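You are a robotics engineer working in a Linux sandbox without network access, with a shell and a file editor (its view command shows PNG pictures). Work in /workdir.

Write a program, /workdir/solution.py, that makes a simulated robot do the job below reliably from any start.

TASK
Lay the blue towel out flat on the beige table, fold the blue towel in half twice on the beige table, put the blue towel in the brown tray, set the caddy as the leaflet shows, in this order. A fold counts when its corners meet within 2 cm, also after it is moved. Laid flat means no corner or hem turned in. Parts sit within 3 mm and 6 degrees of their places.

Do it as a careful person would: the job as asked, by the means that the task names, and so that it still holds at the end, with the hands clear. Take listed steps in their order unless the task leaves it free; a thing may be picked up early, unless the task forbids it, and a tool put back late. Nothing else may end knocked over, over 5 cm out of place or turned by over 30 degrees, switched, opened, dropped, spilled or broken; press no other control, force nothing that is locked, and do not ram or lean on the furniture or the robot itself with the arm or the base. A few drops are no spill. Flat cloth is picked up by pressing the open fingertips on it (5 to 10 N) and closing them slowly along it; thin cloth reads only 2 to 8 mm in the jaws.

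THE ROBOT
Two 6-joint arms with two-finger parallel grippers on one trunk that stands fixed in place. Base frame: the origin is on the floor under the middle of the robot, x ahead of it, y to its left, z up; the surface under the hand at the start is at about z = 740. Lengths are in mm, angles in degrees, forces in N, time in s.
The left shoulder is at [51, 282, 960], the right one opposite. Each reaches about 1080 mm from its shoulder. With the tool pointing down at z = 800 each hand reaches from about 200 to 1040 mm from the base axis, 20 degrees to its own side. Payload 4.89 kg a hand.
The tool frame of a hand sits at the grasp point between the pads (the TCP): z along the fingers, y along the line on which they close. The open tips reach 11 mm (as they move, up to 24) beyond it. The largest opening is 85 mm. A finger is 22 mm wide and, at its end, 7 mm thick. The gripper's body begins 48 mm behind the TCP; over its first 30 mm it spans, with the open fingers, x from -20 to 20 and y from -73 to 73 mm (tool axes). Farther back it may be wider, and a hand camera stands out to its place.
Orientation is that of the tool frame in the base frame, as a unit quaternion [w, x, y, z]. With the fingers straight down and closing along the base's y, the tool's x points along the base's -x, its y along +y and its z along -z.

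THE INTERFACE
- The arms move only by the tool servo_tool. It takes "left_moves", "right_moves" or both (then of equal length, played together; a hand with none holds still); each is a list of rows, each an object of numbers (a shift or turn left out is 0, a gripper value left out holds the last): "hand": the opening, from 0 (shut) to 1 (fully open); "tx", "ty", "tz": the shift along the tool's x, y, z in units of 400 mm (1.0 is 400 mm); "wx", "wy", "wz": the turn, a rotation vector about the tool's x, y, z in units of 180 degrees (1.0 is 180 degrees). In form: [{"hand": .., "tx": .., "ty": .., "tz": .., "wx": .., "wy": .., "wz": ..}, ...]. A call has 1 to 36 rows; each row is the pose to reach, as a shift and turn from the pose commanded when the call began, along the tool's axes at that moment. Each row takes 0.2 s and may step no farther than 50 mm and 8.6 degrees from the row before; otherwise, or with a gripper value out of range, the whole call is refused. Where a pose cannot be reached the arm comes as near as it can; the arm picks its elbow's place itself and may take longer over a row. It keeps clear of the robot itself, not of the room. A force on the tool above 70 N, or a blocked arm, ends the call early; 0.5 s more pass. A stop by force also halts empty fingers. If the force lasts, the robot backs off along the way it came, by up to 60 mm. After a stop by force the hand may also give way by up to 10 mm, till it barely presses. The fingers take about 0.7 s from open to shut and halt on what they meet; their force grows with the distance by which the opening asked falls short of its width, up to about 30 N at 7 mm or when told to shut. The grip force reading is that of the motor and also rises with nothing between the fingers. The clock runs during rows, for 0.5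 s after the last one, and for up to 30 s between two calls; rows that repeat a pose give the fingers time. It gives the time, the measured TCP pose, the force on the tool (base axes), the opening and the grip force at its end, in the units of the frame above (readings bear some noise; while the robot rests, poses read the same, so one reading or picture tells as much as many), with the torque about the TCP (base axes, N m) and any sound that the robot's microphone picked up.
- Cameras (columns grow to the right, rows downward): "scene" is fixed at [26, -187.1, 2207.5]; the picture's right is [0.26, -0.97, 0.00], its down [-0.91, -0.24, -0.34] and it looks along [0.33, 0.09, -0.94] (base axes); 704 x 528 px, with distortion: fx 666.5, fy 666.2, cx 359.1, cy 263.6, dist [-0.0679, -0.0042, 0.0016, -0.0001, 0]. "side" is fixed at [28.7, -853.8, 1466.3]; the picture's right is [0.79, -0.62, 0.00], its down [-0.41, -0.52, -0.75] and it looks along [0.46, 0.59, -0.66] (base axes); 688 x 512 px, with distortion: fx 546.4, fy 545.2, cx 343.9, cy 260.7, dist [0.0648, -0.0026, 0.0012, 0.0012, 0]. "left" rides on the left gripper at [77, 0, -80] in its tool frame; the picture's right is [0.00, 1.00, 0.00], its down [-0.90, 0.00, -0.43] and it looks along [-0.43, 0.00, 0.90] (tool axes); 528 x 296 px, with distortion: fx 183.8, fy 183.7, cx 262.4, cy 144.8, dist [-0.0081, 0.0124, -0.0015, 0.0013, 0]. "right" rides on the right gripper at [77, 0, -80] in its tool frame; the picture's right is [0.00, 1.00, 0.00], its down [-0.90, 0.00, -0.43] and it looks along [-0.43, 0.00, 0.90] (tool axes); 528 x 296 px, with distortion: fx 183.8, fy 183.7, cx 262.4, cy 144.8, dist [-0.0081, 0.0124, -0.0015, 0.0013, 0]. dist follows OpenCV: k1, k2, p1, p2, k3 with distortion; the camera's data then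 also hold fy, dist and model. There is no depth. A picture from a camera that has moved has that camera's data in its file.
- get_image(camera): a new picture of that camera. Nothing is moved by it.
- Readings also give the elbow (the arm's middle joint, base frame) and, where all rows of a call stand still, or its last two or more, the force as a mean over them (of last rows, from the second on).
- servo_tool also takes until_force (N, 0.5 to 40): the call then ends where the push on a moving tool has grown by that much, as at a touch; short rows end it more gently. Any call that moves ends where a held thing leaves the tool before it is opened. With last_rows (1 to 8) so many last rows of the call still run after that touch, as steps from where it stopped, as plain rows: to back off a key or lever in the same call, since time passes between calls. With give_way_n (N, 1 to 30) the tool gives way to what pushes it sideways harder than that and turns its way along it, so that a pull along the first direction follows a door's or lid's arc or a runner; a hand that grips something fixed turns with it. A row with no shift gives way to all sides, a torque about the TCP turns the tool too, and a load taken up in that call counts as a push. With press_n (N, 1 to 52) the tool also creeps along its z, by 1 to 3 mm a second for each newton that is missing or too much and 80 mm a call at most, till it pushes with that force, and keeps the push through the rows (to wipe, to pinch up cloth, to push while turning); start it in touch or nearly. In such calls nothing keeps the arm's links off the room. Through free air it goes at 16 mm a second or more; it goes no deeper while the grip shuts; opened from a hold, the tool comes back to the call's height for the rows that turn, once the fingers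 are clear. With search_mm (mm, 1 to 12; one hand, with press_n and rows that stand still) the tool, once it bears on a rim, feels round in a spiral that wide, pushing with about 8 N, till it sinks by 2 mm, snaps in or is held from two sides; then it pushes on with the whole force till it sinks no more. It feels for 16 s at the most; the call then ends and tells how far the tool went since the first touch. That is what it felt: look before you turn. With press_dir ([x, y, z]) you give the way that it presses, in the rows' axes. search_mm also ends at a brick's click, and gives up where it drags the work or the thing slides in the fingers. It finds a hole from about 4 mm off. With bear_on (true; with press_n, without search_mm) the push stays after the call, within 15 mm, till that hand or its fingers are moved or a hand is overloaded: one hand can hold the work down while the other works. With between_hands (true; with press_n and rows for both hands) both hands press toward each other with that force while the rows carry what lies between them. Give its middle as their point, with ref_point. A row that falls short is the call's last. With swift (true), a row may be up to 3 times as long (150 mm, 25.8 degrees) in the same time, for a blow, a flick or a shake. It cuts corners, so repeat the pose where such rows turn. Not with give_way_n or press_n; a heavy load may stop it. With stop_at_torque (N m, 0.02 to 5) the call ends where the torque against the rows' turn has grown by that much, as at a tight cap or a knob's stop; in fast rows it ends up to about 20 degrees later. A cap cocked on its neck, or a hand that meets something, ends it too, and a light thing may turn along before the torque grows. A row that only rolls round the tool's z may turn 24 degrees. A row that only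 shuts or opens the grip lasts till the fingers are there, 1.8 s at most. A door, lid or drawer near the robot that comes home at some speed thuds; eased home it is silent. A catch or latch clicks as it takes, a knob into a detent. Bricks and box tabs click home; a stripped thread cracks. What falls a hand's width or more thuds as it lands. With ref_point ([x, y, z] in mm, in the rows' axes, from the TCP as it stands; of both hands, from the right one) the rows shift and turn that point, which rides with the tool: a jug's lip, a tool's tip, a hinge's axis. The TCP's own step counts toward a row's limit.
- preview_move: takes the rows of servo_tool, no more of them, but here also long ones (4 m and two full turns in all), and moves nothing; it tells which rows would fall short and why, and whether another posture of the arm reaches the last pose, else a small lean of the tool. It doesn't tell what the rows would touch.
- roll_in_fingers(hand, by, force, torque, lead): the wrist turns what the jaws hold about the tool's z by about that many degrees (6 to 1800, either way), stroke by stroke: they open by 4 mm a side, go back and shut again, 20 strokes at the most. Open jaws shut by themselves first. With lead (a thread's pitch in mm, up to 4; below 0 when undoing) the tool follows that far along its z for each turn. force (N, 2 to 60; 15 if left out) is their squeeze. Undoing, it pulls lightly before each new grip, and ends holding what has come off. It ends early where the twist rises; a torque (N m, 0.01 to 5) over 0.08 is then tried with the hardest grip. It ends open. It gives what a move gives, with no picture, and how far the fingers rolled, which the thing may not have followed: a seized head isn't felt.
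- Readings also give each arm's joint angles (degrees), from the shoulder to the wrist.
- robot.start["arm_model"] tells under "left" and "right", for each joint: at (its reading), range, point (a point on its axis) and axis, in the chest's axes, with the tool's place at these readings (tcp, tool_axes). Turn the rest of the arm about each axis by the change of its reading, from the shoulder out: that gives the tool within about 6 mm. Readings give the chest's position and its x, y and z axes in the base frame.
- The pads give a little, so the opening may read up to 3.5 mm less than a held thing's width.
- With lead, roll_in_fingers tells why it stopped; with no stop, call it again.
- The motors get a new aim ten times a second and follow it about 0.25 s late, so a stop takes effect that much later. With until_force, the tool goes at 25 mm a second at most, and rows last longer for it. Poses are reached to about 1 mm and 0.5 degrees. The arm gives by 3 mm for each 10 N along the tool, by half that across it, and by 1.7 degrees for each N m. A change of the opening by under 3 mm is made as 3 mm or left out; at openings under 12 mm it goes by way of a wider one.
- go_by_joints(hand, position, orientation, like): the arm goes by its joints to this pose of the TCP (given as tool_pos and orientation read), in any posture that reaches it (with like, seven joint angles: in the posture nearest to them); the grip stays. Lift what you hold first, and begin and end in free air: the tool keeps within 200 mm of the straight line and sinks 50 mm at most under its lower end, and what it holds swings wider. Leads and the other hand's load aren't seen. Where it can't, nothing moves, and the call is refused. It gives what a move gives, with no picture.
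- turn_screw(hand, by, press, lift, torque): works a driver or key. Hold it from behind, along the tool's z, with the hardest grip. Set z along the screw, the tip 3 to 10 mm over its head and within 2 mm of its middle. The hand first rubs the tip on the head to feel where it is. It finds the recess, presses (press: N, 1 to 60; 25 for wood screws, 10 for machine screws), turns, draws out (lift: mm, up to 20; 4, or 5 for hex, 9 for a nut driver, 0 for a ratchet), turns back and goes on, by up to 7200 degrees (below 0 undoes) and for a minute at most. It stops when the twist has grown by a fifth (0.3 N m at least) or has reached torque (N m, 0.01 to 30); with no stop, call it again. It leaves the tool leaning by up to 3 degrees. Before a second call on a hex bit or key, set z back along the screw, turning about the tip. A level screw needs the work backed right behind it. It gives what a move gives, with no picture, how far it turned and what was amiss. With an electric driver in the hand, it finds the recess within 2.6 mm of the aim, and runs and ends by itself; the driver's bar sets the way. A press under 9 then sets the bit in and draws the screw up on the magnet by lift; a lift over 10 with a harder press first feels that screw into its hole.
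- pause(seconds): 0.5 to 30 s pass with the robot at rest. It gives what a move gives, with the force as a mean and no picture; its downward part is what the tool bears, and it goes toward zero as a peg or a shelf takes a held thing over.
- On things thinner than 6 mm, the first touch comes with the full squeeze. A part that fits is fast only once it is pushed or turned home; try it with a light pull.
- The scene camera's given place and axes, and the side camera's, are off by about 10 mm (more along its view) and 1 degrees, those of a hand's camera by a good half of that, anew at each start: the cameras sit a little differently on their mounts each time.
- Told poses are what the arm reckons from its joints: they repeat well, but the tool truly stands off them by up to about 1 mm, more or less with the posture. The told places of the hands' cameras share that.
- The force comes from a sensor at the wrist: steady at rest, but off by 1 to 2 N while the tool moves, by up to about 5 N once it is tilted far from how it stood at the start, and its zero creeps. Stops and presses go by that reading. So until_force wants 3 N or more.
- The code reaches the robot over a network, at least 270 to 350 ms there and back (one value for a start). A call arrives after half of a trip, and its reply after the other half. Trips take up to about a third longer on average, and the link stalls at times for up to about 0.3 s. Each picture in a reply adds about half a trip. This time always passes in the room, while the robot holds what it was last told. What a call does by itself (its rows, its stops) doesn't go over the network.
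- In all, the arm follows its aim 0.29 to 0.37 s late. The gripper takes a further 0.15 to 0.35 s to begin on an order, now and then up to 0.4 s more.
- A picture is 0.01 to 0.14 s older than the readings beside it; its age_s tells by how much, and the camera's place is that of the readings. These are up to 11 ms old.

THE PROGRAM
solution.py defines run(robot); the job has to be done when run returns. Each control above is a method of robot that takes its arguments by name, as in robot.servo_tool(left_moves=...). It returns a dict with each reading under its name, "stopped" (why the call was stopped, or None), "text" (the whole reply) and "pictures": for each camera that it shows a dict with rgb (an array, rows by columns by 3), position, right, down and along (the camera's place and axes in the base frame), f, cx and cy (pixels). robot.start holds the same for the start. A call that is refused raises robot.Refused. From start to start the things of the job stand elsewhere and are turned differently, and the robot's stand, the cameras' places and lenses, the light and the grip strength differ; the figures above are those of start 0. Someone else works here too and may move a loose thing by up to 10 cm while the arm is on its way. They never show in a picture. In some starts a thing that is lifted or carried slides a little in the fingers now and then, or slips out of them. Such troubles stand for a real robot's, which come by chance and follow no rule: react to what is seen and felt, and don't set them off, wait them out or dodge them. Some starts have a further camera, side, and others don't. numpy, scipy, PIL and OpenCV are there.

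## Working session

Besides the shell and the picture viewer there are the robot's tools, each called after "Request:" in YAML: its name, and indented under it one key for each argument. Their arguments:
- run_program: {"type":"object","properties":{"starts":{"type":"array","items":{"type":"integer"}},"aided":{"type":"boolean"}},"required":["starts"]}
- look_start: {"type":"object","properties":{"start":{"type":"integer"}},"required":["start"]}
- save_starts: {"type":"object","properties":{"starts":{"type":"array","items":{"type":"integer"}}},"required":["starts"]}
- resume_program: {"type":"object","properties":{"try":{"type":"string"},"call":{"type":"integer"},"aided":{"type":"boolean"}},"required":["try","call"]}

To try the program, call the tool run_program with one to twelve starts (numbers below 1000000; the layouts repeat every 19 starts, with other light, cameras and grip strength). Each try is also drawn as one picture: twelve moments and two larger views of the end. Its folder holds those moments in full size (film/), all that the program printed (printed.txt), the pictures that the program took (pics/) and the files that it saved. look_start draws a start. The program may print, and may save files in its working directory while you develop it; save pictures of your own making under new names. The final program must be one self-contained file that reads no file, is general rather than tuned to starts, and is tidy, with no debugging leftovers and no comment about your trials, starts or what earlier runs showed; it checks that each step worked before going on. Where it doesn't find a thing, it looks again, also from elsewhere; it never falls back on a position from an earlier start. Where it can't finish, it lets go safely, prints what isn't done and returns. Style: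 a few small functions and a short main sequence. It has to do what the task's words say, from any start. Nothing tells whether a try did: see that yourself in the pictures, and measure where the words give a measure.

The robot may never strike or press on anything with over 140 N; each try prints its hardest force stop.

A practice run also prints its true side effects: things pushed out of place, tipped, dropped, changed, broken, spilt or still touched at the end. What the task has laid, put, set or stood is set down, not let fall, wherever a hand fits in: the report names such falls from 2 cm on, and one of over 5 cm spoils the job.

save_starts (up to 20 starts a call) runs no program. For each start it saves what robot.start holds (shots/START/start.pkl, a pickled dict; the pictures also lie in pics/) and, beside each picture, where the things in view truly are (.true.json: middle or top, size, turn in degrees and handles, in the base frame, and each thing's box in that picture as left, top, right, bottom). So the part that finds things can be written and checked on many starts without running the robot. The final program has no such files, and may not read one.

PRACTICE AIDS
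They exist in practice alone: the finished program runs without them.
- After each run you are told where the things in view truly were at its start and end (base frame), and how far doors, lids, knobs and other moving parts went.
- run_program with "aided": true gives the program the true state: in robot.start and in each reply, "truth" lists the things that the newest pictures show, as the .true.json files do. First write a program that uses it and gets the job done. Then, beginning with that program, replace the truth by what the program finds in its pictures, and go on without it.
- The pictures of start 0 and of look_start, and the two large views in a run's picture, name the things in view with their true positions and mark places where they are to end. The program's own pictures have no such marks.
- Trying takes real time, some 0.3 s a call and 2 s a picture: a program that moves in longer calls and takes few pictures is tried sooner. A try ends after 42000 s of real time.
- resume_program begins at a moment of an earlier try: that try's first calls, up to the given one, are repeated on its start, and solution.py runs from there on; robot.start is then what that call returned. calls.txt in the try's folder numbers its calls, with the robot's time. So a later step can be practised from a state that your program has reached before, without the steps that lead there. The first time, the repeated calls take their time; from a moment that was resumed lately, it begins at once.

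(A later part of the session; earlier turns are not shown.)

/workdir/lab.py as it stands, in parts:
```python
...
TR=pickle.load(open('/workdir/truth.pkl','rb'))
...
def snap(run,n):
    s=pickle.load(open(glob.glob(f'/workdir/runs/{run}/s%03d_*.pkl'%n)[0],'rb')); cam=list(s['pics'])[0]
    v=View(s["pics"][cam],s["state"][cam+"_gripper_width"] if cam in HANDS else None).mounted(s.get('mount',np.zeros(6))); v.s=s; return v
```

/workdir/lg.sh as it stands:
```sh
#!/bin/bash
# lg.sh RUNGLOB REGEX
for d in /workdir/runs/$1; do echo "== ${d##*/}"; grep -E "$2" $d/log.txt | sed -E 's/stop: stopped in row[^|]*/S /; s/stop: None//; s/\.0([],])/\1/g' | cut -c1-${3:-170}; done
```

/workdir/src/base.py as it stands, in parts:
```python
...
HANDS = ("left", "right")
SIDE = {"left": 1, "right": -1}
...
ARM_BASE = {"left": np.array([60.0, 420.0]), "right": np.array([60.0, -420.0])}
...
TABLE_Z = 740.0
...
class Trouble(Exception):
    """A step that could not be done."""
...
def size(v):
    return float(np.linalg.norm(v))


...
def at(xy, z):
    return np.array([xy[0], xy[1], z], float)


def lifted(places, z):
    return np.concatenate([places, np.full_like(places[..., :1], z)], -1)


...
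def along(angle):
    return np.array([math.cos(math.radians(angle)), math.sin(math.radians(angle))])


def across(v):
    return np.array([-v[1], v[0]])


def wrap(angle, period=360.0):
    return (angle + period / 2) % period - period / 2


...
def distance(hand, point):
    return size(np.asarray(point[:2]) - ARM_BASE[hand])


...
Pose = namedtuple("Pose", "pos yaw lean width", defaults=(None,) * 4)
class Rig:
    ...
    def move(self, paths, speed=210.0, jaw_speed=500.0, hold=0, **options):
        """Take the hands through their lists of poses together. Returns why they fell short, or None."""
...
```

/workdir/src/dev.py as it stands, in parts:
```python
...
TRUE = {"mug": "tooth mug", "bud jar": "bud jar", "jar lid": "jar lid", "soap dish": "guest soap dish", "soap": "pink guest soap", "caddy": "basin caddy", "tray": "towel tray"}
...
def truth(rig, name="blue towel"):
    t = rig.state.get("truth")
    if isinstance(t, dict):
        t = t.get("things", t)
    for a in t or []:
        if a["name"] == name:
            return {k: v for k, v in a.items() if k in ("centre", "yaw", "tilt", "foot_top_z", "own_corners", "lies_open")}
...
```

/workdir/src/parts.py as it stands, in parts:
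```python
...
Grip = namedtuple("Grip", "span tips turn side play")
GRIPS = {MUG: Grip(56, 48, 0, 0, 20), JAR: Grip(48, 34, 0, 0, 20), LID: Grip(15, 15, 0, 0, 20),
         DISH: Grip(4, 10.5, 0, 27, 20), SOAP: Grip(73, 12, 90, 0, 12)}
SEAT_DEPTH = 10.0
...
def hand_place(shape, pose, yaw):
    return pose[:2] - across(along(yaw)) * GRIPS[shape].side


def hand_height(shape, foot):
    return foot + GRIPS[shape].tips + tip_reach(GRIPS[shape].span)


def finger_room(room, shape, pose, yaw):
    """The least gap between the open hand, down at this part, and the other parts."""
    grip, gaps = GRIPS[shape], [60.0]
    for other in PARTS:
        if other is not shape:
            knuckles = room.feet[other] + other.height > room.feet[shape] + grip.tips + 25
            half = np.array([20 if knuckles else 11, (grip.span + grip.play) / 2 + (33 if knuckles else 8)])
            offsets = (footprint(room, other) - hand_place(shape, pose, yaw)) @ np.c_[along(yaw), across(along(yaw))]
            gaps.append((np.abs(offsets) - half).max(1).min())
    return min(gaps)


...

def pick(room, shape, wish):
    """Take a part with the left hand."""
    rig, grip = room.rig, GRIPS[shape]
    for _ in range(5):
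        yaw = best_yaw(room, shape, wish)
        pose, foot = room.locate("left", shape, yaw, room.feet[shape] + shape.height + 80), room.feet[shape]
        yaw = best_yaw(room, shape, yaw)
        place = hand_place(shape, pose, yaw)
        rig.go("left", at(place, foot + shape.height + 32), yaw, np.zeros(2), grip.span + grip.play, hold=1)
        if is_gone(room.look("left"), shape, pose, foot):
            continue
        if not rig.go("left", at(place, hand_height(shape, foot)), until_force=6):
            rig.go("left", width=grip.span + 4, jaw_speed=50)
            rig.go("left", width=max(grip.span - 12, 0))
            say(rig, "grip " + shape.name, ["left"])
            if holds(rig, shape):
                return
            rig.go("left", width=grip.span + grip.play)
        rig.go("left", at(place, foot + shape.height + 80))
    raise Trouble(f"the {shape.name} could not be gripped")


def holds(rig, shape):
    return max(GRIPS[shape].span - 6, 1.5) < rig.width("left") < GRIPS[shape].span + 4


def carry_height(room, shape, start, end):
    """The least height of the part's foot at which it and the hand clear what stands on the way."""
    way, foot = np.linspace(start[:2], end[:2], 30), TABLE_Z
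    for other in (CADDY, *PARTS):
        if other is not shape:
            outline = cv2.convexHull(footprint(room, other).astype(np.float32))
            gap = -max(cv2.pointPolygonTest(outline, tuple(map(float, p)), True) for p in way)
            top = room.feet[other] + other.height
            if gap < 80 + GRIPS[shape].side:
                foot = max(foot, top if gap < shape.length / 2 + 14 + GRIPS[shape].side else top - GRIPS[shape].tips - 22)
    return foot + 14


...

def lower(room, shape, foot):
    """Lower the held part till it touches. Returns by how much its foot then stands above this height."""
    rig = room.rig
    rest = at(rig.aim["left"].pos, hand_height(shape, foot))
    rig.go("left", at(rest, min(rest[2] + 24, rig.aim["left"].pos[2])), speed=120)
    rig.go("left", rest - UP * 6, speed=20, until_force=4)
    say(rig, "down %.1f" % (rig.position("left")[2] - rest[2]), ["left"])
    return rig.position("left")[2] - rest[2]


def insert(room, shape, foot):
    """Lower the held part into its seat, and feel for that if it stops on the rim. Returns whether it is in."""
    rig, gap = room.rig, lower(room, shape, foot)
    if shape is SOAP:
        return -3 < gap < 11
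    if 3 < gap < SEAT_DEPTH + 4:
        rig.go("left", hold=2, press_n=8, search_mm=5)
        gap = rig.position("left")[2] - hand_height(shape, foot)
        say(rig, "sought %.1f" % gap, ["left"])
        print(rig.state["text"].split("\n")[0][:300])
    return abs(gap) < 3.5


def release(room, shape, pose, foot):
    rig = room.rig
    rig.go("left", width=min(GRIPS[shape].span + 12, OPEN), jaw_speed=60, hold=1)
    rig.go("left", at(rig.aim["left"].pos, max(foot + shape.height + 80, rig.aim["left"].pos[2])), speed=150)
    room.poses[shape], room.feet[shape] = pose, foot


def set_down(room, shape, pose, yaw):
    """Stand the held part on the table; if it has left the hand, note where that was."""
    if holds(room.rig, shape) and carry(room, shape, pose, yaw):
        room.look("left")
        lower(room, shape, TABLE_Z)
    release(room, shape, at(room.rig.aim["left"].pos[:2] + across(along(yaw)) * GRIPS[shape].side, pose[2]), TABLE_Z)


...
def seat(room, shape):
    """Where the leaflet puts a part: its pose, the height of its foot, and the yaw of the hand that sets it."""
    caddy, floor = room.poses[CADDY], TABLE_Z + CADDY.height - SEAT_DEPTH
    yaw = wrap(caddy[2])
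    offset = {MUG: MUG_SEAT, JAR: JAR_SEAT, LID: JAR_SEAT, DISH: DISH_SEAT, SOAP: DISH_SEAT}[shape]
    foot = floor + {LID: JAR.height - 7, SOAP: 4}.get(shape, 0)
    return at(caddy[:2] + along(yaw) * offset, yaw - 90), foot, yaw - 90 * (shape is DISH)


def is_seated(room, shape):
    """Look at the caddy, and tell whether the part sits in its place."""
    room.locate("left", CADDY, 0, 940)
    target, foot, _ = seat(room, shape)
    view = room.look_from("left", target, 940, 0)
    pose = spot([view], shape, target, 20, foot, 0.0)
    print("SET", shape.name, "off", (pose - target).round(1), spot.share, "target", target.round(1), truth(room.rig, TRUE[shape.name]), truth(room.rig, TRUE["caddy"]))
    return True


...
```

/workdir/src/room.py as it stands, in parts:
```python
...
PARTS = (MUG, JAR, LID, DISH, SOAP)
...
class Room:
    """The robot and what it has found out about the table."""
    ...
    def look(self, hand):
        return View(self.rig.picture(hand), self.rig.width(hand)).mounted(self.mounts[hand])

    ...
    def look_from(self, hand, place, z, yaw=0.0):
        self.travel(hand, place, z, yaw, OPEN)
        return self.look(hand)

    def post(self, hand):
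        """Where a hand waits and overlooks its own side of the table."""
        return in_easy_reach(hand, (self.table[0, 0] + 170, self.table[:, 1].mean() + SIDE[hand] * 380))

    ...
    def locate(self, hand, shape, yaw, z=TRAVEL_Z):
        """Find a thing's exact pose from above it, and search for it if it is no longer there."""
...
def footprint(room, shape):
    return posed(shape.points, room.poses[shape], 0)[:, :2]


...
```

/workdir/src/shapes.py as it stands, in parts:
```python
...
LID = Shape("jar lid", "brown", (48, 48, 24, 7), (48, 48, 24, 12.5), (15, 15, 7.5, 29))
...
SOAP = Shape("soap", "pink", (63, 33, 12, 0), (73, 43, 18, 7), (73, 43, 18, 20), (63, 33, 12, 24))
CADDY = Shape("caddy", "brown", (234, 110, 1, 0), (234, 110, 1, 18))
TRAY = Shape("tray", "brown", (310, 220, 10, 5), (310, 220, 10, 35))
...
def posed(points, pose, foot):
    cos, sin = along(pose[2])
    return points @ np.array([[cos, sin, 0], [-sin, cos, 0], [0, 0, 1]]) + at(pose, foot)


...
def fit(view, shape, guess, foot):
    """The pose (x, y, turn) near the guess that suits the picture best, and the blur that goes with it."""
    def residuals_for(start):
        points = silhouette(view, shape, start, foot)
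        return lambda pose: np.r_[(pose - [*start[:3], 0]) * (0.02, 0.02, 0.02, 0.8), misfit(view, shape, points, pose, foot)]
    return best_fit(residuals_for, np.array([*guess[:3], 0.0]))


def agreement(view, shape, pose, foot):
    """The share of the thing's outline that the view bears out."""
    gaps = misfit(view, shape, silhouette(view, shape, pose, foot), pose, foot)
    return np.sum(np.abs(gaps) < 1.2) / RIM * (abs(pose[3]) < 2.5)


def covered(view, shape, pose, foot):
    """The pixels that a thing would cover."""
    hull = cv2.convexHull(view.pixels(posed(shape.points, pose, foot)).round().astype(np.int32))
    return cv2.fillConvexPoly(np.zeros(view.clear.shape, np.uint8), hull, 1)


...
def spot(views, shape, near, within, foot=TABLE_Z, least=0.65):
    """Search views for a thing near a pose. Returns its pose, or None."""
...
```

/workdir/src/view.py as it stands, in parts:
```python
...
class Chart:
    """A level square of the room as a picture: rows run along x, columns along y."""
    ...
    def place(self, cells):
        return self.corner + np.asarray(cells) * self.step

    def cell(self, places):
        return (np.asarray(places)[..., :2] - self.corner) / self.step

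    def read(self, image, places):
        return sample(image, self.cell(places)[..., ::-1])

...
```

```bash
cd /workdir; ./lg.sh '011_start5' '.' 200 | tail -32;  ./lg.sh '011_start1*' 'SET|HOVER|down|sought|WHY|grip' 200
```

```text
LOOK 19 setdown left t=71.9
down 1.5 t=76.4 S | l [704.1, 311, 775.9] F [0.8, -0.6, 0.5] w 4.1 g 41.5
LOOK 20 parkingplace left t=83.4
LOOK 21 locate left t=86.9
LOOK 22 pick left t=89.1
grip soap t=95.5  | l [732.4, 225.4, 767.5] F [0.3, 0, 0.4] w 72.9 g 45.0
LOOK 23 setdown left t=98.8
down 0.2 t=103.4 S | l [585.3, 364.8, 767.1] F [0.4, -0.3, 0.1] w 72.9 g 44.7
LOOK 24 locate left t=109.8
LOOK 25 locate left t=114.2
LOOK 26 pick left t=116.6
grip mug t=124.0  | l [644.3, 451.9, 807.7] F [-0.3, 0.7, 0.2] w 55.9 g 45.1
LOOK 27 setpart left t=124.0
WHY t=126.8 stopped in row 7 (left hand): the held thing left the tool; the commanded pose is now the measured one {'left': (array([837., 342., 891.]), 90, array([0., 0.]), array([728.2, 403.4, 890.9]
LOOK 28 setpart left t=126.8
HOVER caddy [0.3 0.6 0.1] 0.39 False
LOOK 29 locate left t=134.5
LOOK 30 isseated left t=136.8
SET mug off [-157.5  203.2  -47.5] [np.float64(0.0)] target [837.1 342.2   0.2] {'centre': [642, 507, 768], 'yaw': 19, 'tilt': 90, 'foot_top_z': [732, 804]} {'centre': [838, 265, 749], 'yaw': -90, 'ti
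LOOK 31 locate left t=140.8
LOOK 32 search left t=144.8
LOOK 33 search left t=147.6
LOOK 34 locate left t=152.6
LOOK 35 search left t=156.6
LOOK 36 search left t=159.5
LOOK 37 locate left t=164.3
LOOK 38 search left t=168.4
LOOK 39 search left t=171.3
LOOK 40 locate left t=176.1
LOOK 41 search left t=180.2
LOOK 42 search left t=183.0
TROUBLE the mug is not clearly seen
== 011_start14
grip mug t=64.4  | l [456.2, -131.9, 807.7] F [0.9, -0.3, 2.6] w 55.1 g 43.1
LOOK 19 setdown left t=67.0
down 0.2 t=70.6 S | l [410.5, 42.3, 807.6] F [-0.1, -0.8, 0.2] w 55.1 g 42.1
grip bud jar t=89.3  | l [361.7, -165.7, 794.8] F [-0.3, 0.2, 0.5] w 47.5 g 43.0
LOOK 23 setdown left t=92.7
down -0.4 t=96.9 S | l [330.2, 102.4, 794.5] F [-0.2, 0.1, 1.4] w 47.5 g 43.0
grip soap dish t=114.9  | l [289.5, -22.4, 776.1] F [1.2, 1.2, 6.9] w 4.6 g 40.0
LOOK 27 setdown left t=119.1
down 2.1 t=123.8 S | l [473.1, 251.5, 776.5] F [0.1, 0.1, 0.5] w 4.2 g 39.0
grip mug t=144.6  | l [409.3, 43.6, 807.5] F [0.1, -0.7, 0.5] w 55.1 g 42.6
HOVER caddy [ -0.  -21.9  -0.1] 0.35 False
down 0.0 t=151.9 S | l [539.3, 141.6, 815.4] F [-1.1, -0.1, 1.2] w 55.1 g 43.1
SET mug off [ 1.1  0.1 -1.8] [np.float64(1.0)] target [539.1 140.9   0. ] {'centre': [539, 141, 792], 'yaw': 65, 'tilt': 0, 'foot_top_z': [748, 836]} {'centre': [538, 64, 749], 'yaw': -90, 'tilt': 0, 
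grip bud jar t=175.6  | l [329.3, 102.2, 795.3] F [0.5, 0.3, 1] w 47.5 g 42.5
HOVER caddy [-0.3  0.8 -0.1] 0.41 False
down 0.4 t=183.3 S | l [540, 63.2, 803.3] F [0.1, 0.2, 0.6] w 47.5 g 43.0
SET bud jar off [1.3 0.4 1.5] [np.float64(1.0)] target [539.2  63.1   0.2] {'centre': [540, 64, 783], 'yaw': -39, 'tilt': 0, 'foot_top_z': [748, 818]} {'centre': [539, 64, 749], 'yaw': -90, 'tilt': 0,
grip jar lid t=205.6  | l [401.8, 221.5, 779] F [0.1, -0.3, 0.6] w 15.6 g 43.0
HOVER caddy [-0.1  0.9 -0.2] 0.64 False
down 0.1 t=213.7 S | l [539.6, 63.1, 850.1] F [-0.1, 0, 1.1] w 15.6 g 42.6
SET jar lid off [-22.2  -5.3  -9.2] [np.float64(0.0)] target [539.8  63.1   0.1] {'centre': [539, 63, 825], 'yaw': -88, 'tilt': 0, 'foot_top_z': [811, 840]} {'centre': [539, 64, 749], 'yaw': -90, 'til
grip soap dish t=237.2  | l [473.6, 252.2, 776.1] F [1.1, -0.7, 5.5] w 4.2 g 39.4
HOVER caddy [ 0.3  0.  -0.1] 0.56 False
down 2.1 t=246.7 S | l [540.6, -41.6, 784.5] F [-0.6, 0.2, 1] w 4.2 g 39.3
SET soap dish off [ 0.5 -1.4  0.1] [np.float64(1.0)] target [539.8 -13.7   0.1] {'centre': [540, -14, 759], 'yaw': 90, 'tilt': 0, 'foot_top_z': [748, 770]} {'centre': [539, 64, 749], 'yaw': -90, 'tilt
grip soap t=268.8  | l [302, 219.1, 767.1] F [-2.8, 0.4, 9.4] w 73.0 g 42.6
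HOVER caddy [-0.3  0.7 -0.1] 0.58 False
down 10.2 t=277.8 S | l [539.4, -14.3, 789.1] F [0.4, -0.6, 1.4] w 73.0 g 42.6
SET soap off [ 3.2 -0.1  1.4] [np.float64(1.0)] target [539.4 -13.6   0.1] {'centre': [539, -13, 772], 'yaw': 91, 'tilt': 0, 'foot_top_z': [760, 784]} {'centre': [539, 64, 749], 'yaw': -90, 'tilt': 0,
== 011_start17
grip mug t=62.6  | l [724.3, 220.5, 807.6] F [0.5, 0, 1.2] w 55.6 g 19.4
LOOK 19 setdown left t=65.7
down 0.1 t=69.8 S | l [649.7, 463.7, 807.5] F [0.7, 0.3, 1.6] w 55.6 g 19.7
grip soap dish t=92.2  | l [627, 66.3, 776] F [-0.1, 0.1, 5.4] w 4.4 g 11.5
LOOK 23 setdown left t=97.0
down 2.3 t=101.4 S | l [829.8, 483.6, 776.7] F [0.8, -0.5, 1.1] w 4.0 g 11.6
grip mug t=120.7  | l [648.8, 464.3, 807.2] F [0.3, 0.3, 0.9] w 55.6 g 19.6
HOVER caddy [  0.7 -43.9  -0.3] 0.4 False
down -0.4 t=129.0 S | l [887, 392.5, 815] F [0.9, 0.1, 1] w 55.6 g 19.8
SET mug off [0.2 0.3 0.3] [np.float64(1.0)] target [887.4 391.7   0.2] {'centre': [887, 392, 792], 'yaw': -96, 'tilt': 0, 'foot_top_z': [748, 836]} {'centre': [888, 315, 749], 'yaw': -90, 'tilt': 0, '
grip bud jar t=153.6  | l [767.3, 362.1, 795.2] F [1, 0, 2.5] w 48.0 g 19.7
HOVER caddy [  0.5 -31.6  -0. ] 0.39 False
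down -0.0 t=160.7 S | l [888.1, 314.6, 802.9] F [-0.4, 0.1, 2.2] w 47.6 g 19.5
SET bud jar off [0.2 0.9 1.7] [np.float64(1.0)] target [887.7 314.2   0.3] {'centre': [888, 315, 783], 'yaw': 142, 'tilt': 0, 'foot_top_z': [748, 818]} {'centre': [888, 315, 749], 'yaw': -90, 'tilt': 
grip jar lid t=183.1  | l [743.9, 475.7, 779.7] F [0.2, 0, 0.2] w 15.6 g 19.9
HOVER caddy [ 0.6  0.  -0. ] 0.68 False
down -0.3 t=191.1 S | l [887.6, 313.2, 849.7] F [0.4, -0.4, 0.7] w 15.6 g 19.4
SET jar lid off [-22.   -4.1 -14.9] [np.float64(0.0)] target [888.  314.6   0.3] {'centre': [888, 314, 825], 'yaw': -160, 'tilt': 0, 'foot_top_z': [811, 840]} {'centre': [888, 315, 749], 'yaw': -90, '
grip soap dish t=211.6  | l [830.4, 483.3, 775.9] F [1.6, 0.3, 4.5] w 4.4 g 11.4
HOVER caddy [-0.5 -0.5 -0.2] 0.57 False
down 2.1 t=220.4 S | l [889.1, 210.3, 784.5] F [0.6, 0, 1.3] w 4.0 g 11.6
SET soap dish off [ 0.6 -0.5  0.1] [np.float64(1.0)] target [889.1 237.6   0.6] {'centre': [890, 237, 759], 'yaw': 90, 'tilt': 0, 'foot_top_z': [748, 770]} {'centre': [889, 315, 749], 'yaw': -90, 'til
grip soap t=240.8  | l [656.2, 358.2, 767.8] F [0.4, 0.5, 2.3] w 72.8 g 19.9
HOVER caddy [ 0.5 -0.2 -0.2] 0.62 False
down 8.8 t=249.3 S | l [888.9, 238, 787.7] F [0.6, 0.1, 0.7] w 72.8 g 20.5
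SET soap off [1.3 0.1 0.1] [np.float64(1.0)] target [889.1 238.    0.6] {'centre': [889, 238, 772], 'yaw': 90, 'tilt': 0, 'foot_top_z': [760, 784]} {'centre': [889, 315, 749], 'yaw': -90, 'tilt': 0, '
== 011_start18
grip bud jar t=67.1  | l [322.7, 329.2, 795] F [-0.3, -0.1, 0.9] w 47.9 g 29.0
LOOK 19 setdown left t=70.7
down -0.3 t=75.0 S | l [339.9, 622.8, 794.6] F [-0.6, -0.6, 1.3] w 47.9 g 28.9
grip soap dish t=103.3  | l [478.2, 212.3, 776] F [-1.4, 0.2, 6.6] w 4.5 g 26.3
LOOK 25 setdown left t=107.6
down 1.9 t=112.5 S | l [493.9, 561.9, 776.3] F [-0.4, -0.5, 0] w 3.9 g 26.0
grip mug t=139.7  | l [421.4, 356.9, 807.5] F [-0.5, -0.1, 0.2] w 55.2 g 29.3
HOVER caddy [  0.2 -25.5  -0.1] 0.39 False
down 0.2 t=147.5 S | l [587.8, 492.2, 815.6] F [0.1, 0, 0.9] w 55.2 g 28.8
SET mug off [-0.3  0.2  1.1] [np.float64(1.0)] target [588.1 491.4   0.1] {'centre': [588, 491, 792], 'yaw': -44, 'tilt': 0, 'foot_top_z': [748, 836]} {'centre': [588, 414, 749], 'yaw': -90, 'tilt': 0
grip bud jar t=171.6  | l [339.9, 623.3, 794.7] F [-0.3, -0.4, 0.5] w 47.9 g 28.9
HOVER caddy [-0.6  0.3  0.2] 0.68 False
down -0.2 t=181.6 S | l [587.7, 414.1, 802.7] F [-1, -0.5, 1.3] w 47.9 g 28.6
SET bud jar off [ 0.1  0.7 -0.6] [np.float64(1.0)] target [587.5 413.2   0.3] {'centre': [588, 414, 783], 'yaw': -124, 'tilt': 0, 'foot_top_z': [748, 818]} {'centre': [588, 414, 749], 'yaw': -90, 'til
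grip jar lid t=206.1  | l [394.7, 537.9, 778.7] F [-0.9, 0.3, 0.6] w 15.7 g 28.8
HOVER caddy [-0.1  0.9 -0.2] 0.62 False
down -0.5 t=214.2 S | l [587.8, 412.6, 849.5] F [-0.2, -0.6, 2.4] w 15.7 g 28.6
SET jar lid off [19.8 49.7 82.4] [np.float64(0.0)] target [587.8 413.8   0.2] {'centre': [588, 414, 825], 'yaw': 143, 'tilt': 0, 'foot_top_z': [811, 840]} {'centre': [588, 414, 749], 'yaw': -90, 'tilt
WHY t=253.8 stopped in row 2 (left hand): the held thing left the tool; the commanded pose is now the measured one {'left': (array([494., 562., 774.]), 19, array([0., 0.]), array([494.1, 562.3, 776. ]
grip soap dish t=255.4  | l [494, 562.3, 776.1] F [0.3, -0.1, 0.6] w 3.9 g 26.4
HOVER caddy [-0.4 -0.1 -0.1] 0.56 False
down 1.8 t=264.8 S | l [588.4, 309.7, 784.2] F [-0.3, -0.1, 1.2] w 3.9 g 25.9
SET soap dish off [ 0.7 -0.5 -0.2] [np.float64(1.0)] target [588.  337.    0.2] {'centre': [589, 337, 759], 'yaw': 90, 'tilt': 0, 'foot_top_z': [748, 770]} {'centre': [588, 414, 749], 'yaw': -90, 'til
grip soap t=286.2  | l [350.9, 444.3, 767] F [-0.1, 0.1, 0.5] w 72.8 g 28.6
HOVER caddy [ 0.1 -0.1  0. ] 0.63 False
down 7.8 t=295.2 S | l [588.6, 337.2, 786.7] F [-0.4, -0.2, 1.6] w 72.8 g 28.4
SET soap off [ 1.8 -1.1 -1. ] [np.float64(1.0)] target [588.5 337.    0.5] {'centre': [589, 336, 772], 'yaw': -90, 'tilt': 0, 'foot_top_z': [760, 784]} {'centre': [588, 414, 749], 'yaw': -90, 'tilt': 
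```

```bash
cd /workdir && python3 show.py '011_start5' left 26,27,28,29,31,32 3 528; grep -n -A3 "12[4-6]\." runs/011_start5/calls.txt | cut -c1-250 | head; cat runs/011_start5/printed.txt | tail -5
```

```text
70:70 124.0 s servo_tool
71:71 124.3 s get_image
72:72 126.8 s servo_tool
73-73 127.2 s get_image
74-74 129.6 s servo_tool
75-75 130.7 s servo_tool
    pose, foot = room.locate("left", shape, yaw, room.feet[shape] + shape.height + 80), room.feet[shape]
                 ~~~~~~~~~~~^^^^^^^^^^^^^^^^^^^^^^^^^^^^^^^^^^^^^^^^^^^^^^^^^^^^^^^^^^
  File "solution.py", line 488, in locate
    raise Trouble(f"the {shape.name} is not clearly seen")
<run_path>.Trouble: the mug is not clearly seen
```

View /workdir/v/a.png

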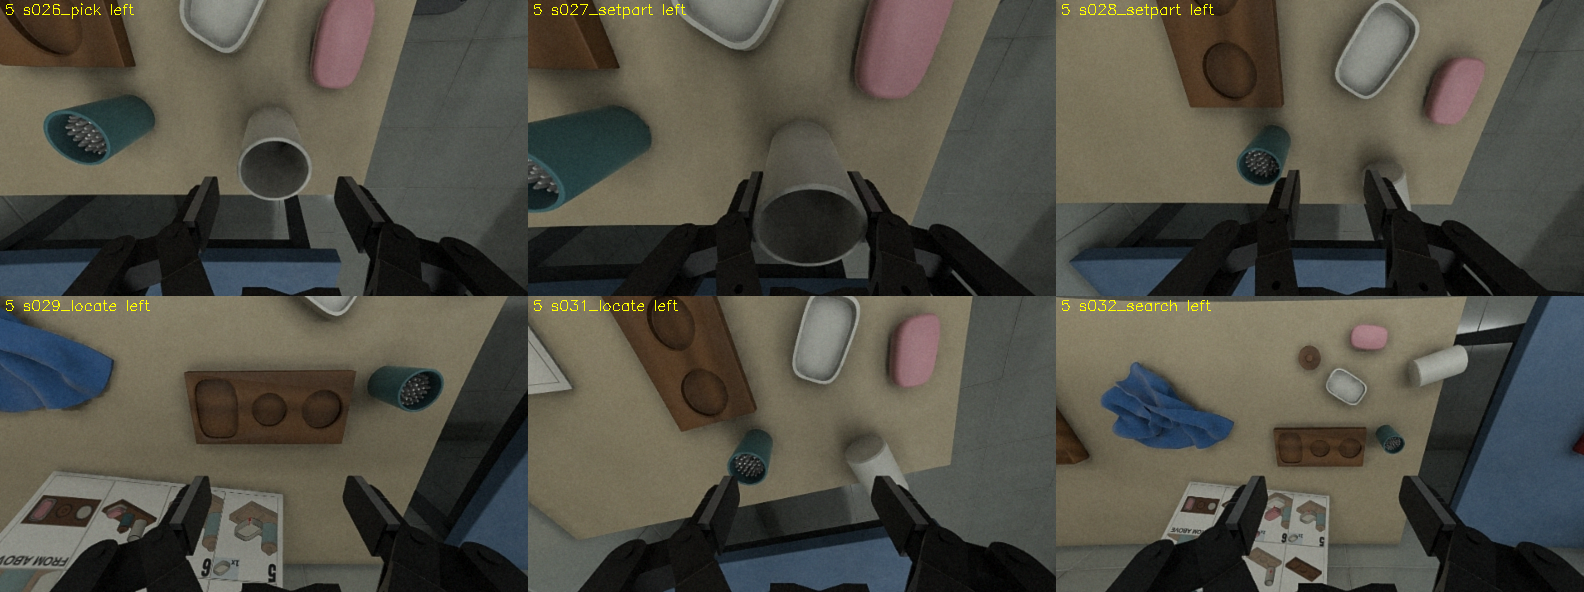

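```bash
cd /workdir && ls runs/011_start5/film; sed -n 68,76p runs/011_start5/calls.txt; grep WHY runs/011_start5/log.txt; python3 - <<'E'
from lab import *
for n in (27,28):
    s=snap('011_start5',n).s['state']
    print({k:v for k,v in s.items() if k.startswith('left') or k in('time','sound')}); print(s['text'][:900])
    print([t for t in (s['truth'] if isinstance(s['truth'],list) else s['truth'].get('things')) if 'mug' in t['name']])
E
```

```text
00_0s.png
01_7s.png
02_26s.png
03_38s.png
04_60s.png
05_72s.png
06_89s.png
07_101s.png
08_120s.png
09_134s.png
10_164s.png
11_184s.png
68 120.3 s servo_tool
69 122.2 s servo_tool
70 124.0 s servo_tool
71 124.3 s get_image
72 126.8 s servo_tool
73 127.2 s get_image
74 129.6 s servo_tool
75 130.7 s servo_tool
76 134.5 s servo_tool
WHY t=126.8 stopped in row 7 (left hand): the held thing left the tool; the commanded pose is now the measured one {'left': (array([837., 342., 891.]), 90, array([0., 0.]), array([728.2, 403.4, 890.9]), [-10.0, 30.4, 0.0, 89.3, 119.5, 90.4, 80.4])}
{'time': 124.0, 'left_tool_pos': [644.3, 451.9, 807.7], 'left_orientation': [-0.002, -0.706, 0.708, -0.001], 'left_contact_force': [-0.3, 0.7, 0.2], 'left_torque': [-0.07, -0.02, 0.01], 'left_gripper_width': 55.9, 'left_grasp_force': 45.1, 'left_joint angles': [-16.4, 28.2, 0.0, 108.4, 136.5, 89.9, 73.5], 'left_elbow': [254.1, 469.8, 1335.1], "left joints allow a turn about the tool's z of": [240.0, -100.0], 'left_mean force': [0.08, -0.27, 0.26]}
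taken
[{'name': 'tooth mug', 'centre': [645.0, 451.0, 784.0], 'size': [56.0, 56.0, 88.0], 'yaw': -36.0, 'tilt': 0, 'foot_top_z': [740.0, 828.0]}]
{'time': 126.8, 'left_tool_pos': [728.2, 403.4, 890.9], 'left_orientation': [-0.002, 0.71, -0.705, -0.003], 'left_contact_force': [-0.1, 0.4, 0.2], 'left_torque': [-0.07, -0.01, 0.01], 'left_gripper_width': 44.4, 'left_grasp_force': 0.1, 'left_joint angles': [-10.0, 30.4, 0.0, 89.3, 119.5, 90.4, 80.4], 'left_elbow': [272.9, 449.9, 1326.9], "left joints allow a turn about the tool's z of": [250.0, -90.0], 'left_mean force': [0.08, -0.27, 0.26]}
taken
[{'name': 'tooth mug', 'centre': [642.0, 507.0, 768.0], 'size': [56.0, 56.0, 88.0], 'yaw': 19.0, 'tilt': 90, 'foot_top_z': [732.0, 804.0]}]
```

```bash
cd /workdir
python3 - <<'E'
p='src/parts.py'; s=open(p).read()
a=s.index('def finger_room'); b=s.index('def pick(')
s=s[:a]+'''def relief(room, without):
    """A chart of the table's left side, and how high things stand at and close around its places."""
    chart = Chart(room.post("left"), 600, 3.0)
    heights = np.full(chart.grid.shape[:2], TABLE_Z)
    for shape in {CADDY, *PARTS} - {without}:
        outline = cv2.convexHull(chart.cell(footprint(room, shape))[:, ::-1].round().astype(np.int32))
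        heights = np.maximum(heights, cv2.fillConvexPoly(np.zeros_like(heights), outline, room.feet[shape] + shape.height))
    return chart, ndimage.grey_dilation(heights, 5)


def hand_points(shape, play):
    """The underside of fingers and knuckles, from the foot of the part between them."""
    grip = GRIPS[shape]
    jaw = (grip.span + play) / 2
    return np.concatenate([lifted(np.mgrid[-x:x:5j, -y:y:15j].reshape(2, -1).T - (0, grip.side), z)
                           for x, y, z in ((11, jaw + 8, grip.tips), (20, jaw + 33, grip.tips + 25))])


def best_yaw(room, shape, wish):
    """A yaw that suits the part, leaves the fingers room and is near the wished one."""
    pose, (chart, heights) = room.poses[shape], relief(room, shape)
    yaws = np.arange(-90, 91, 15) if shape.round else wrap(pose[2] + GRIPS[shape].turn + np.array([0, 180]))

    def cost(yaw):
        points = posed(hand_points(shape, GRIPS[shape].play), at(pose, yaw), room.feet[shape])
        return np.sum(chart.read(heights, points) > points[:, 2]) + abs(yaw - wish) / 100
    return min((yaw for yaw in yaws if abs(yaw) <= 120), key=cost)


'''+s[b:]
a=s.index('def carry_height'); b=s.index('def lower(')
s=s[:a]+'''def low_way(room, shape, start, end):
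    """The way between two poses (x, y, yaw) that keeps a part lowest, as poses and heights of its foot."""
    chart, heights = relief(room, shape)
    body = lifted(posed(shape.points, (0, 0, GRIPS[shape].turn), 0)[:, :2], 0)
    bulk, ways = np.r_[body, body / 2, hand_points(shape, 0)], []
    for shift in itertools.product(range(-120, 121, 30), repeat=2):
        via = (start + end) / 2 + at(shift, 0)
        over_table = np.all(via[:2] > room.table[0] + 50) and np.all(via[:2] < (room.poses[CADDY][0] + 30, room.table[1, 1] - 50))
        if not any(shift) or over_table and via[1] > min(start[1], end[1]) and 330 < distance("left", via) < 880:
            poses = np.r_[np.linspace(start, via, 12, endpoint=False), np.linspace(via, end, 13)]
            points = np.array([posed(bulk, pose, 0) for pose in poses])
            feet = ndimage.maximum_filter1d((chart.read(heights, points) - points[..., 2]).max(1), 3) + 10
            ways.append((np.sum((feet - TABLE_Z) ** 2) * (size((via - start)[:2]) + size((end - via)[:2])), poses, feet))
    return min(ways, key=lambda way: way[0])[1:]


def carry(room, shape, target, yaw):
    """Bring the held part over its target. Returns whether it arrived there in the hand."""
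    rig = room.rig
    poses, feet = low_way(room, shape, held_pose(rig, shape), at(target, yaw))
    path = [Pose(at(hand_place(shape, pose, pose[2]), hand_height(shape, foot)), pose[2]) for pose, foot in zip(poses, feet)]
    print("CARRY", shape.name, poses[12], (feet - TABLE_Z).round())
    return not rig.move({"left": path}, speed=120, hold=1) and holds(rig, shape)


def held_pose(rig, shape):
    """Where the part in the left hand is, and the hand's yaw."""
    aim = rig.aim["left"]
    return at(aim.pos[:2] + across(along(aim.yaw)) * GRIPS[shape].side, aim.yaw)


'''+s[b:]
s=s.replace('''    if shape is SOAP:
        return -3 < gap < 11
    if 3 < gap < SEAT_DEPTH + 4:''','''    if 3.5 < gap < SEAT_DEPTH + 4 and shape is not SOAP:''')
s=s.replace('''    release(room, shape, at(room.rig.aim["left"].pos[:2] + across(along(yaw)) * GRIPS[shape].side, pose[2]), TABLE_Z)''','''    release(room, shape, at(held_pose(room.rig, shape), pose[2]), TABLE_Z)''')
s=s.replace('''        room.look("left")
        lower(room, shape, TABLE_Z)''','''        lower(room, shape, TABLE_Z)''')
s=s.replace('SOAP: 4}','SOAP: 12}').replace('SOAP: Grip(73, 12, 90','SOAP: Grip(73, 13, 90')
a=s.index('def is_seated')
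s=s[:a]+'''def caddy_stands(room):
    """Whether the caddy's long sides are still where they were last seen."""
    view, old = room.look("left"), room.poses[CADDY]
    new = fit(view, CADDY, old, TABLE_Z)
    print("HOVER", new[:3] - old, agreement(view, CADDY, new, TABLE_Z))
    return agreement(view, CADDY, new, TABLE_Z) > 0.2 and abs((new[:2] - old[:2]) @ across(along(old[2]))) < 3 and abs(new[2] - old[2]) < 2


def is_seated(room, shape):
    """Look at the caddy, and tell whether the part sits in its place."""
    room.locate("left", CADDY, 0, 940)
    target, foot, _ = seat(room, shape)
    view = room.look_from("left", target, 940, 0)
    if shape is LID:
        print("SET lid", np.mean(view.masks["brown"][covered(view, LID, target, foot) > 0]))
        return np.mean(view.masks["brown"][covered(view, LID, target, foot) > 0]) > 0.8
    pose = spot([view], shape, target, 20, foot)
    print("SET", shape.name, "off", pose is not None and (pose - target).round(1), spot.share, "target", target.round(1), truth(room.rig, TRUE[shape.name]), truth(room.rig, TRUE["caddy"]))
    return pose is not None and size((pose - target)[:2]) < 3 and (shape.round or abs(pose[2] - target[2]) < 5)


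def set_part(room, shape):
    """Put a part in its place in the caddy; if it doesn't go in, stand it back and take it anew."""
    for _ in range(6):
        target, foot, yaw = seat(room, shape)
        pick(room, shape, yaw)
        origin, origin_yaw = room.poses[shape], room.rig.aim["left"].yaw
        if carry(room, shape, target, yaw) and caddy_stands(room) and insert(room, shape, foot):
            release(room, shape, target, foot)
        else:
            set_down(room, shape, origin, origin_yaw)
        if is_seated(room, shape):
            room.poses[shape], room.feet[shape], _ = seat(room, shape)
            return
    raise Trouble(f"the {shape.name} could not be set in its place")
'''
open(p,'w').write(s)
E
cat > t1.py <<'E'
from lab import *
exec(open('src/room.py').read()); exec(open('src/parts.py').read())
import time
for run in ('011_start5','011_start14','011_start17','011_start18'):
  for f in sorted(glob.glob(f'runs/{run}/s*_setpart.pkl')):
    s=pickle.load(open(f,'rb'))
    if s['state']['left_tool_pos'][2]>812 or abs(s['state']['left_tool_pos'][0]-s['poses']['caddy'][0][0])<5: continue
    room=Room.__new__(Room); room.table=s['table']; room.zone=s['zone']
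    sh={x.name:x for x in (CADDY,TRAY,*PARTS)}
    room.poses={sh[n]:p for n,(p,ft) in s['poses'].items()}; room.feet={sh[n]:ft for n,(p,ft) in s['poses'].items()}
    shape=min(PARTS,key=lambda x:size(room.poses[x][:2]-s['state']['left_tool_pos'][:2]))
    t,foot,yaw=seat(room,shape); t0=time.time()
    y0=best_yaw(room,shape,yaw)
    poses,feet=low_way(room,shape,at(room.poses[shape],y0),at(t,yaw))
    print(run[-7:],shape.name,round(y0),(poses[12]-(poses[0]+poses[-1])/2).round(),' '.join('%d'%x for x in feet-740),round(time.time()-t0,2))
E
python3 t1.py
```

```text
_start5 mug 90 [-60.  30.   0.] 10 10 10 10 10 10 10 10 10 10 10 10 10 10 10 10 10 28 28 28 28 28 28 28 28 0.03
start14 mug 90 [-60. -30.   0.] 10 10 10 10 10 10 10 10 10 10 10 10 10 10 10 28 28 28 28 28 28 28 28 28 28 0.03
start14 bud jar 90 [-90.  30.   0.] 10 10 10 10 10 10 10 10 10 10 10 10 10 10 10 10 10 10 28 28 28 28 28 28 28 0.03
start14 jar lid 90 [-90.  30.   0.] 10 10 10 10 10 10 10 10 10 10 10 10 10 10 10 10 10 28 66 66 88 88 88 88 88 0.04
start14 soap dish -78 [-120.  -90.    0.] 10 28 28 70 70 70 28 28 28 10 10 10 10 10 28 28 28 28 28 28 28 28 28 28 28 0.03
start14 soap 93 [-120.  -60.    0.] 10 10 10 10 10 10 10 10 10 10 10 10 10 10 10 10 10 10 15 40 40 40 40 40 40 0.05
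start17 mug 90 [-90.  30.   0.] 10 10 10 10 10 10 10 10 10 10 10 10 39 39 39 39 39 39 39 28 28 28 28 28 28 0.03
start17 bud jar 90 [-60.   0.   0.] 10 10 10 10 10 10 10 10 10 10 10 10 10 10 10 28 28 28 28 28 28 28 28 28 28 0.03
start17 jar lid 90 [-120.   60.    0.] 10 10 10 10 10 10 10 10 10 10 10 10 10 10 10 10 10 10 28 66 66 88 88 88 88 0.04
start17 soap dish -21 [-120.  -90.    0.] 10 28 28 28 28 28 28 28 28 10 10 10 10 10 18 28 28 28 28 28 28 28 28 28 28 0.03
start17 soap 56 [-120.   30.    0.] 10 10 10 10 10 10 10 10 10 10 10 10 10 10 10 10 10 10 28 40 40 40 40 40 40 0.04
start18 mug 90 [-90. -60.   0.] 10 10 10 10 10 10 10 10 10 10 10 10 10 10 10 10 10 28 28 28 28 28 28 28 28 0.03
start18 bud jar 90 [-30. -90.   0.] 10 10 39 39 39 39 39 39 39 39 10 10 10 10 10 10 10 28 28 28 28 28 28 28 28 0.04
start18 jar lid 90 [-90.  60.   0.] 10 10 10 10 10 10 10 10 10 10 10 10 10 10 10 10 10 10 28 66 72 88 88 88 88 0.04
start18 soap dish 19 [-90. -90.   0.] 10 10 10 10 10 10 10 10 10 10 10 10 10 10 27 28 28 28 28 28 28 28 28 28 28 0.04
start18 soap 51 [-60.   0.   0.] 10 10 10 10 10 10 10 10 10 10 10 10 10 10 10 10 15 28 40 40 40 40 40 40 40 0.03
```

```bash
cd /workdir && python3 show.py '007_*,006_start1,006_start2,006_start4,008_*' right,left top 3 528; ls runs/007_start2 | tr '\n' ' '
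```

```text
calls.txt film film.png log.txt pics printed.txt s001_heaptouch.pkl s002_heapshut.pkl s003_tipA.pkl s004_tipB.pkl s005_tipB.pkl s006_tipD.pkl s007_tipE.pkl s008_swapped.pkl s009_tipA.pkl s010_tipB.pkl s011_tipB.pkl s012_tipD.pkl s013_tipE.pkl s014_taut.pkl s015_laid.pkl s016_top.pkl s017_Dtouch.pkl s018_Dshut.pkl s019_long.pkl s020_laid.pkl s021_top.pkl solution.py 
```

View /workdir/v/a.png

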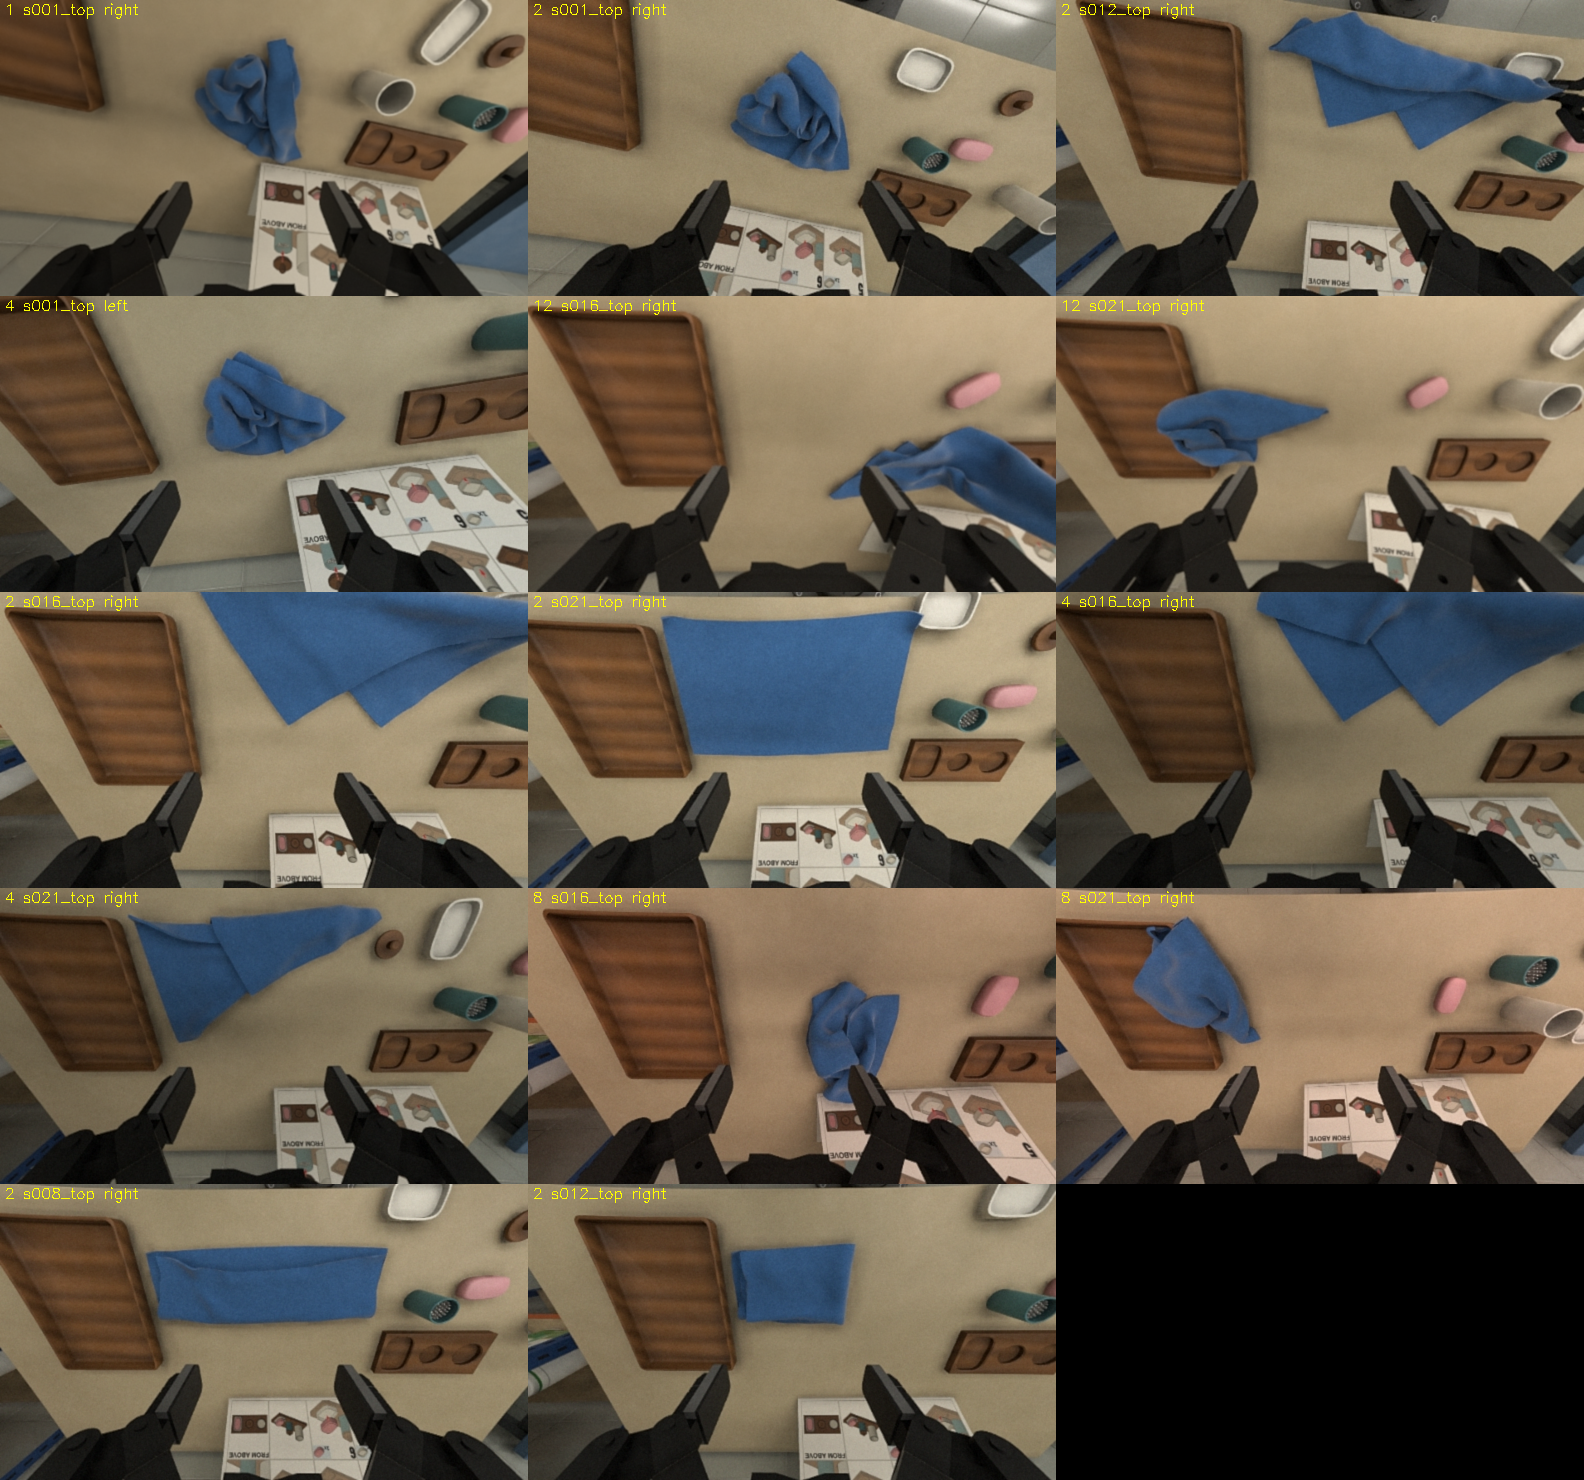

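```bash
cd /workdir && cat > t1.py <<'E'
from lab import *
for k in range(19):
    t=TR[k]; T=np.array(t['beige table']['top'][:2]); y=T[1]-270/2+248/2+5
    near=[60+math.sqrt(max(280**2-(y+SIDE[h]*200-ARM_BASE[h][1])**2,0)) for h in HANDS]
    x=max(T[0]-355+45,*near)+135
    l=t.get('leaflet')
    s=''
    if l:
        c=np.array(l['centre'][:2]); a=along(l['yaw']); n=across(a)
        f=[c+a*210*q-n*96*np.sign(n[0]) for q in (-1,1)]
        s=' leaflet front (x-far edge, v): '+str([(round(p[0]-x-135),round(p[1]-T[1])) for p in f])
    print(k,T,'zone',round(x),round(y),'u',round(x-T[0]),'dist far corners',[round(distance(h,(x+135,y+SIDE[h]*200))) for h in HANDS],'near',[round(distance(h,(x-135,y+SIDE[h]*200))) for h in HANDS],s)
E
python3 t1.py
```

```text
0 [ 628. -150.] zone 468 -156 u -160 dist far corners [660, 546] near [464, 280]  leaflet front (x-far edge, v): [(74, 493), (168, 84)]
1 [928. -50.] zone 753 -56 u -175 dist far corners [873, 844] near [623, 582] 
2 [ 628. -200.] zone 475 -206 u -153 dist far corners [695, 550] near [510, 280]  leaflet front (x-far edge, v): [(123, 301), (130, -119)]
3 [ 778. -200.] zone 603 -206 u -175 dist far corners [801, 678] near [590, 408] 
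4 [678. 300.] zone 503 294 u -175 dist far corners [583, 773] near [317, 599] 
5 [ 878. -100.] zone 703 -106 u -175 dist far corners [844, 786] near [604, 521] 
6 [ 878. -100.] zone 703 -106 u -175 dist far corners [844, 786] near [604, 521] 
7 [828. -50.] zone 653 -56 u -175 dist far corners [779, 746] near [535, 486] 
8 [ 578. -300.] zone 461 -306 u -117 dist far corners [751, 543] near [590, 280]  leaflet front (x-far edge, v): [(17, 353), (46, -66)]
9 [ 578. -300.] zone 461 -306 u -117 dist far corners [751, 543] near [590, 280]  leaflet front (x-far edge, v): [(53, 277), (60, -143)]
10 [ 678. -100.] zone 503 -106 u -175 dist far corners [664, 589] near [448, 328]  leaflet front (x-far edge, v): [(96, 356), (162, -58)]
11 [728. -50.] zone 553 -56 u -175 dist far corners [686, 649] near [452, 394]  leaflet front (x-far edge, v): [(127, 315), (113, -105)]
12 [ 928. -150.] zone 753 -156 u -175 dist far corners [909, 830] near [673, 562] 
13 [ 878. -100.] zone 703 -106 u -175 dist far corners [844, 786] near [604, 521] 
14 [ 578. -300.] zone 461 -306 u -117 dist far corners [751, 543] near [590, 280]  leaflet front (x-far edge, v): [(86, 332), (122, -87)]
15 [ 628. -150.] zone 468 -156 u -160 dist far corners [660, 546] near [464, 280]  leaflet front (x-far edge, v): [(177, 437), (104, 24)]
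16 [ 628. -150.] zone 468 -156 u -160 dist far corners [660, 546] near [464, 280]  leaflet front (x-far edge, v): [(103, 371), (66, -48)]
17 [928. -50.] zone 753 -56 u -175 dist far corners [873, 844] near [623, 582] 
18 [628.  50.] zone 453 44 u -175 dist far corners [557, 590] near [312, 369]  leaflet front (x-far edge, v): [(128, 310), (120, -110)]
```

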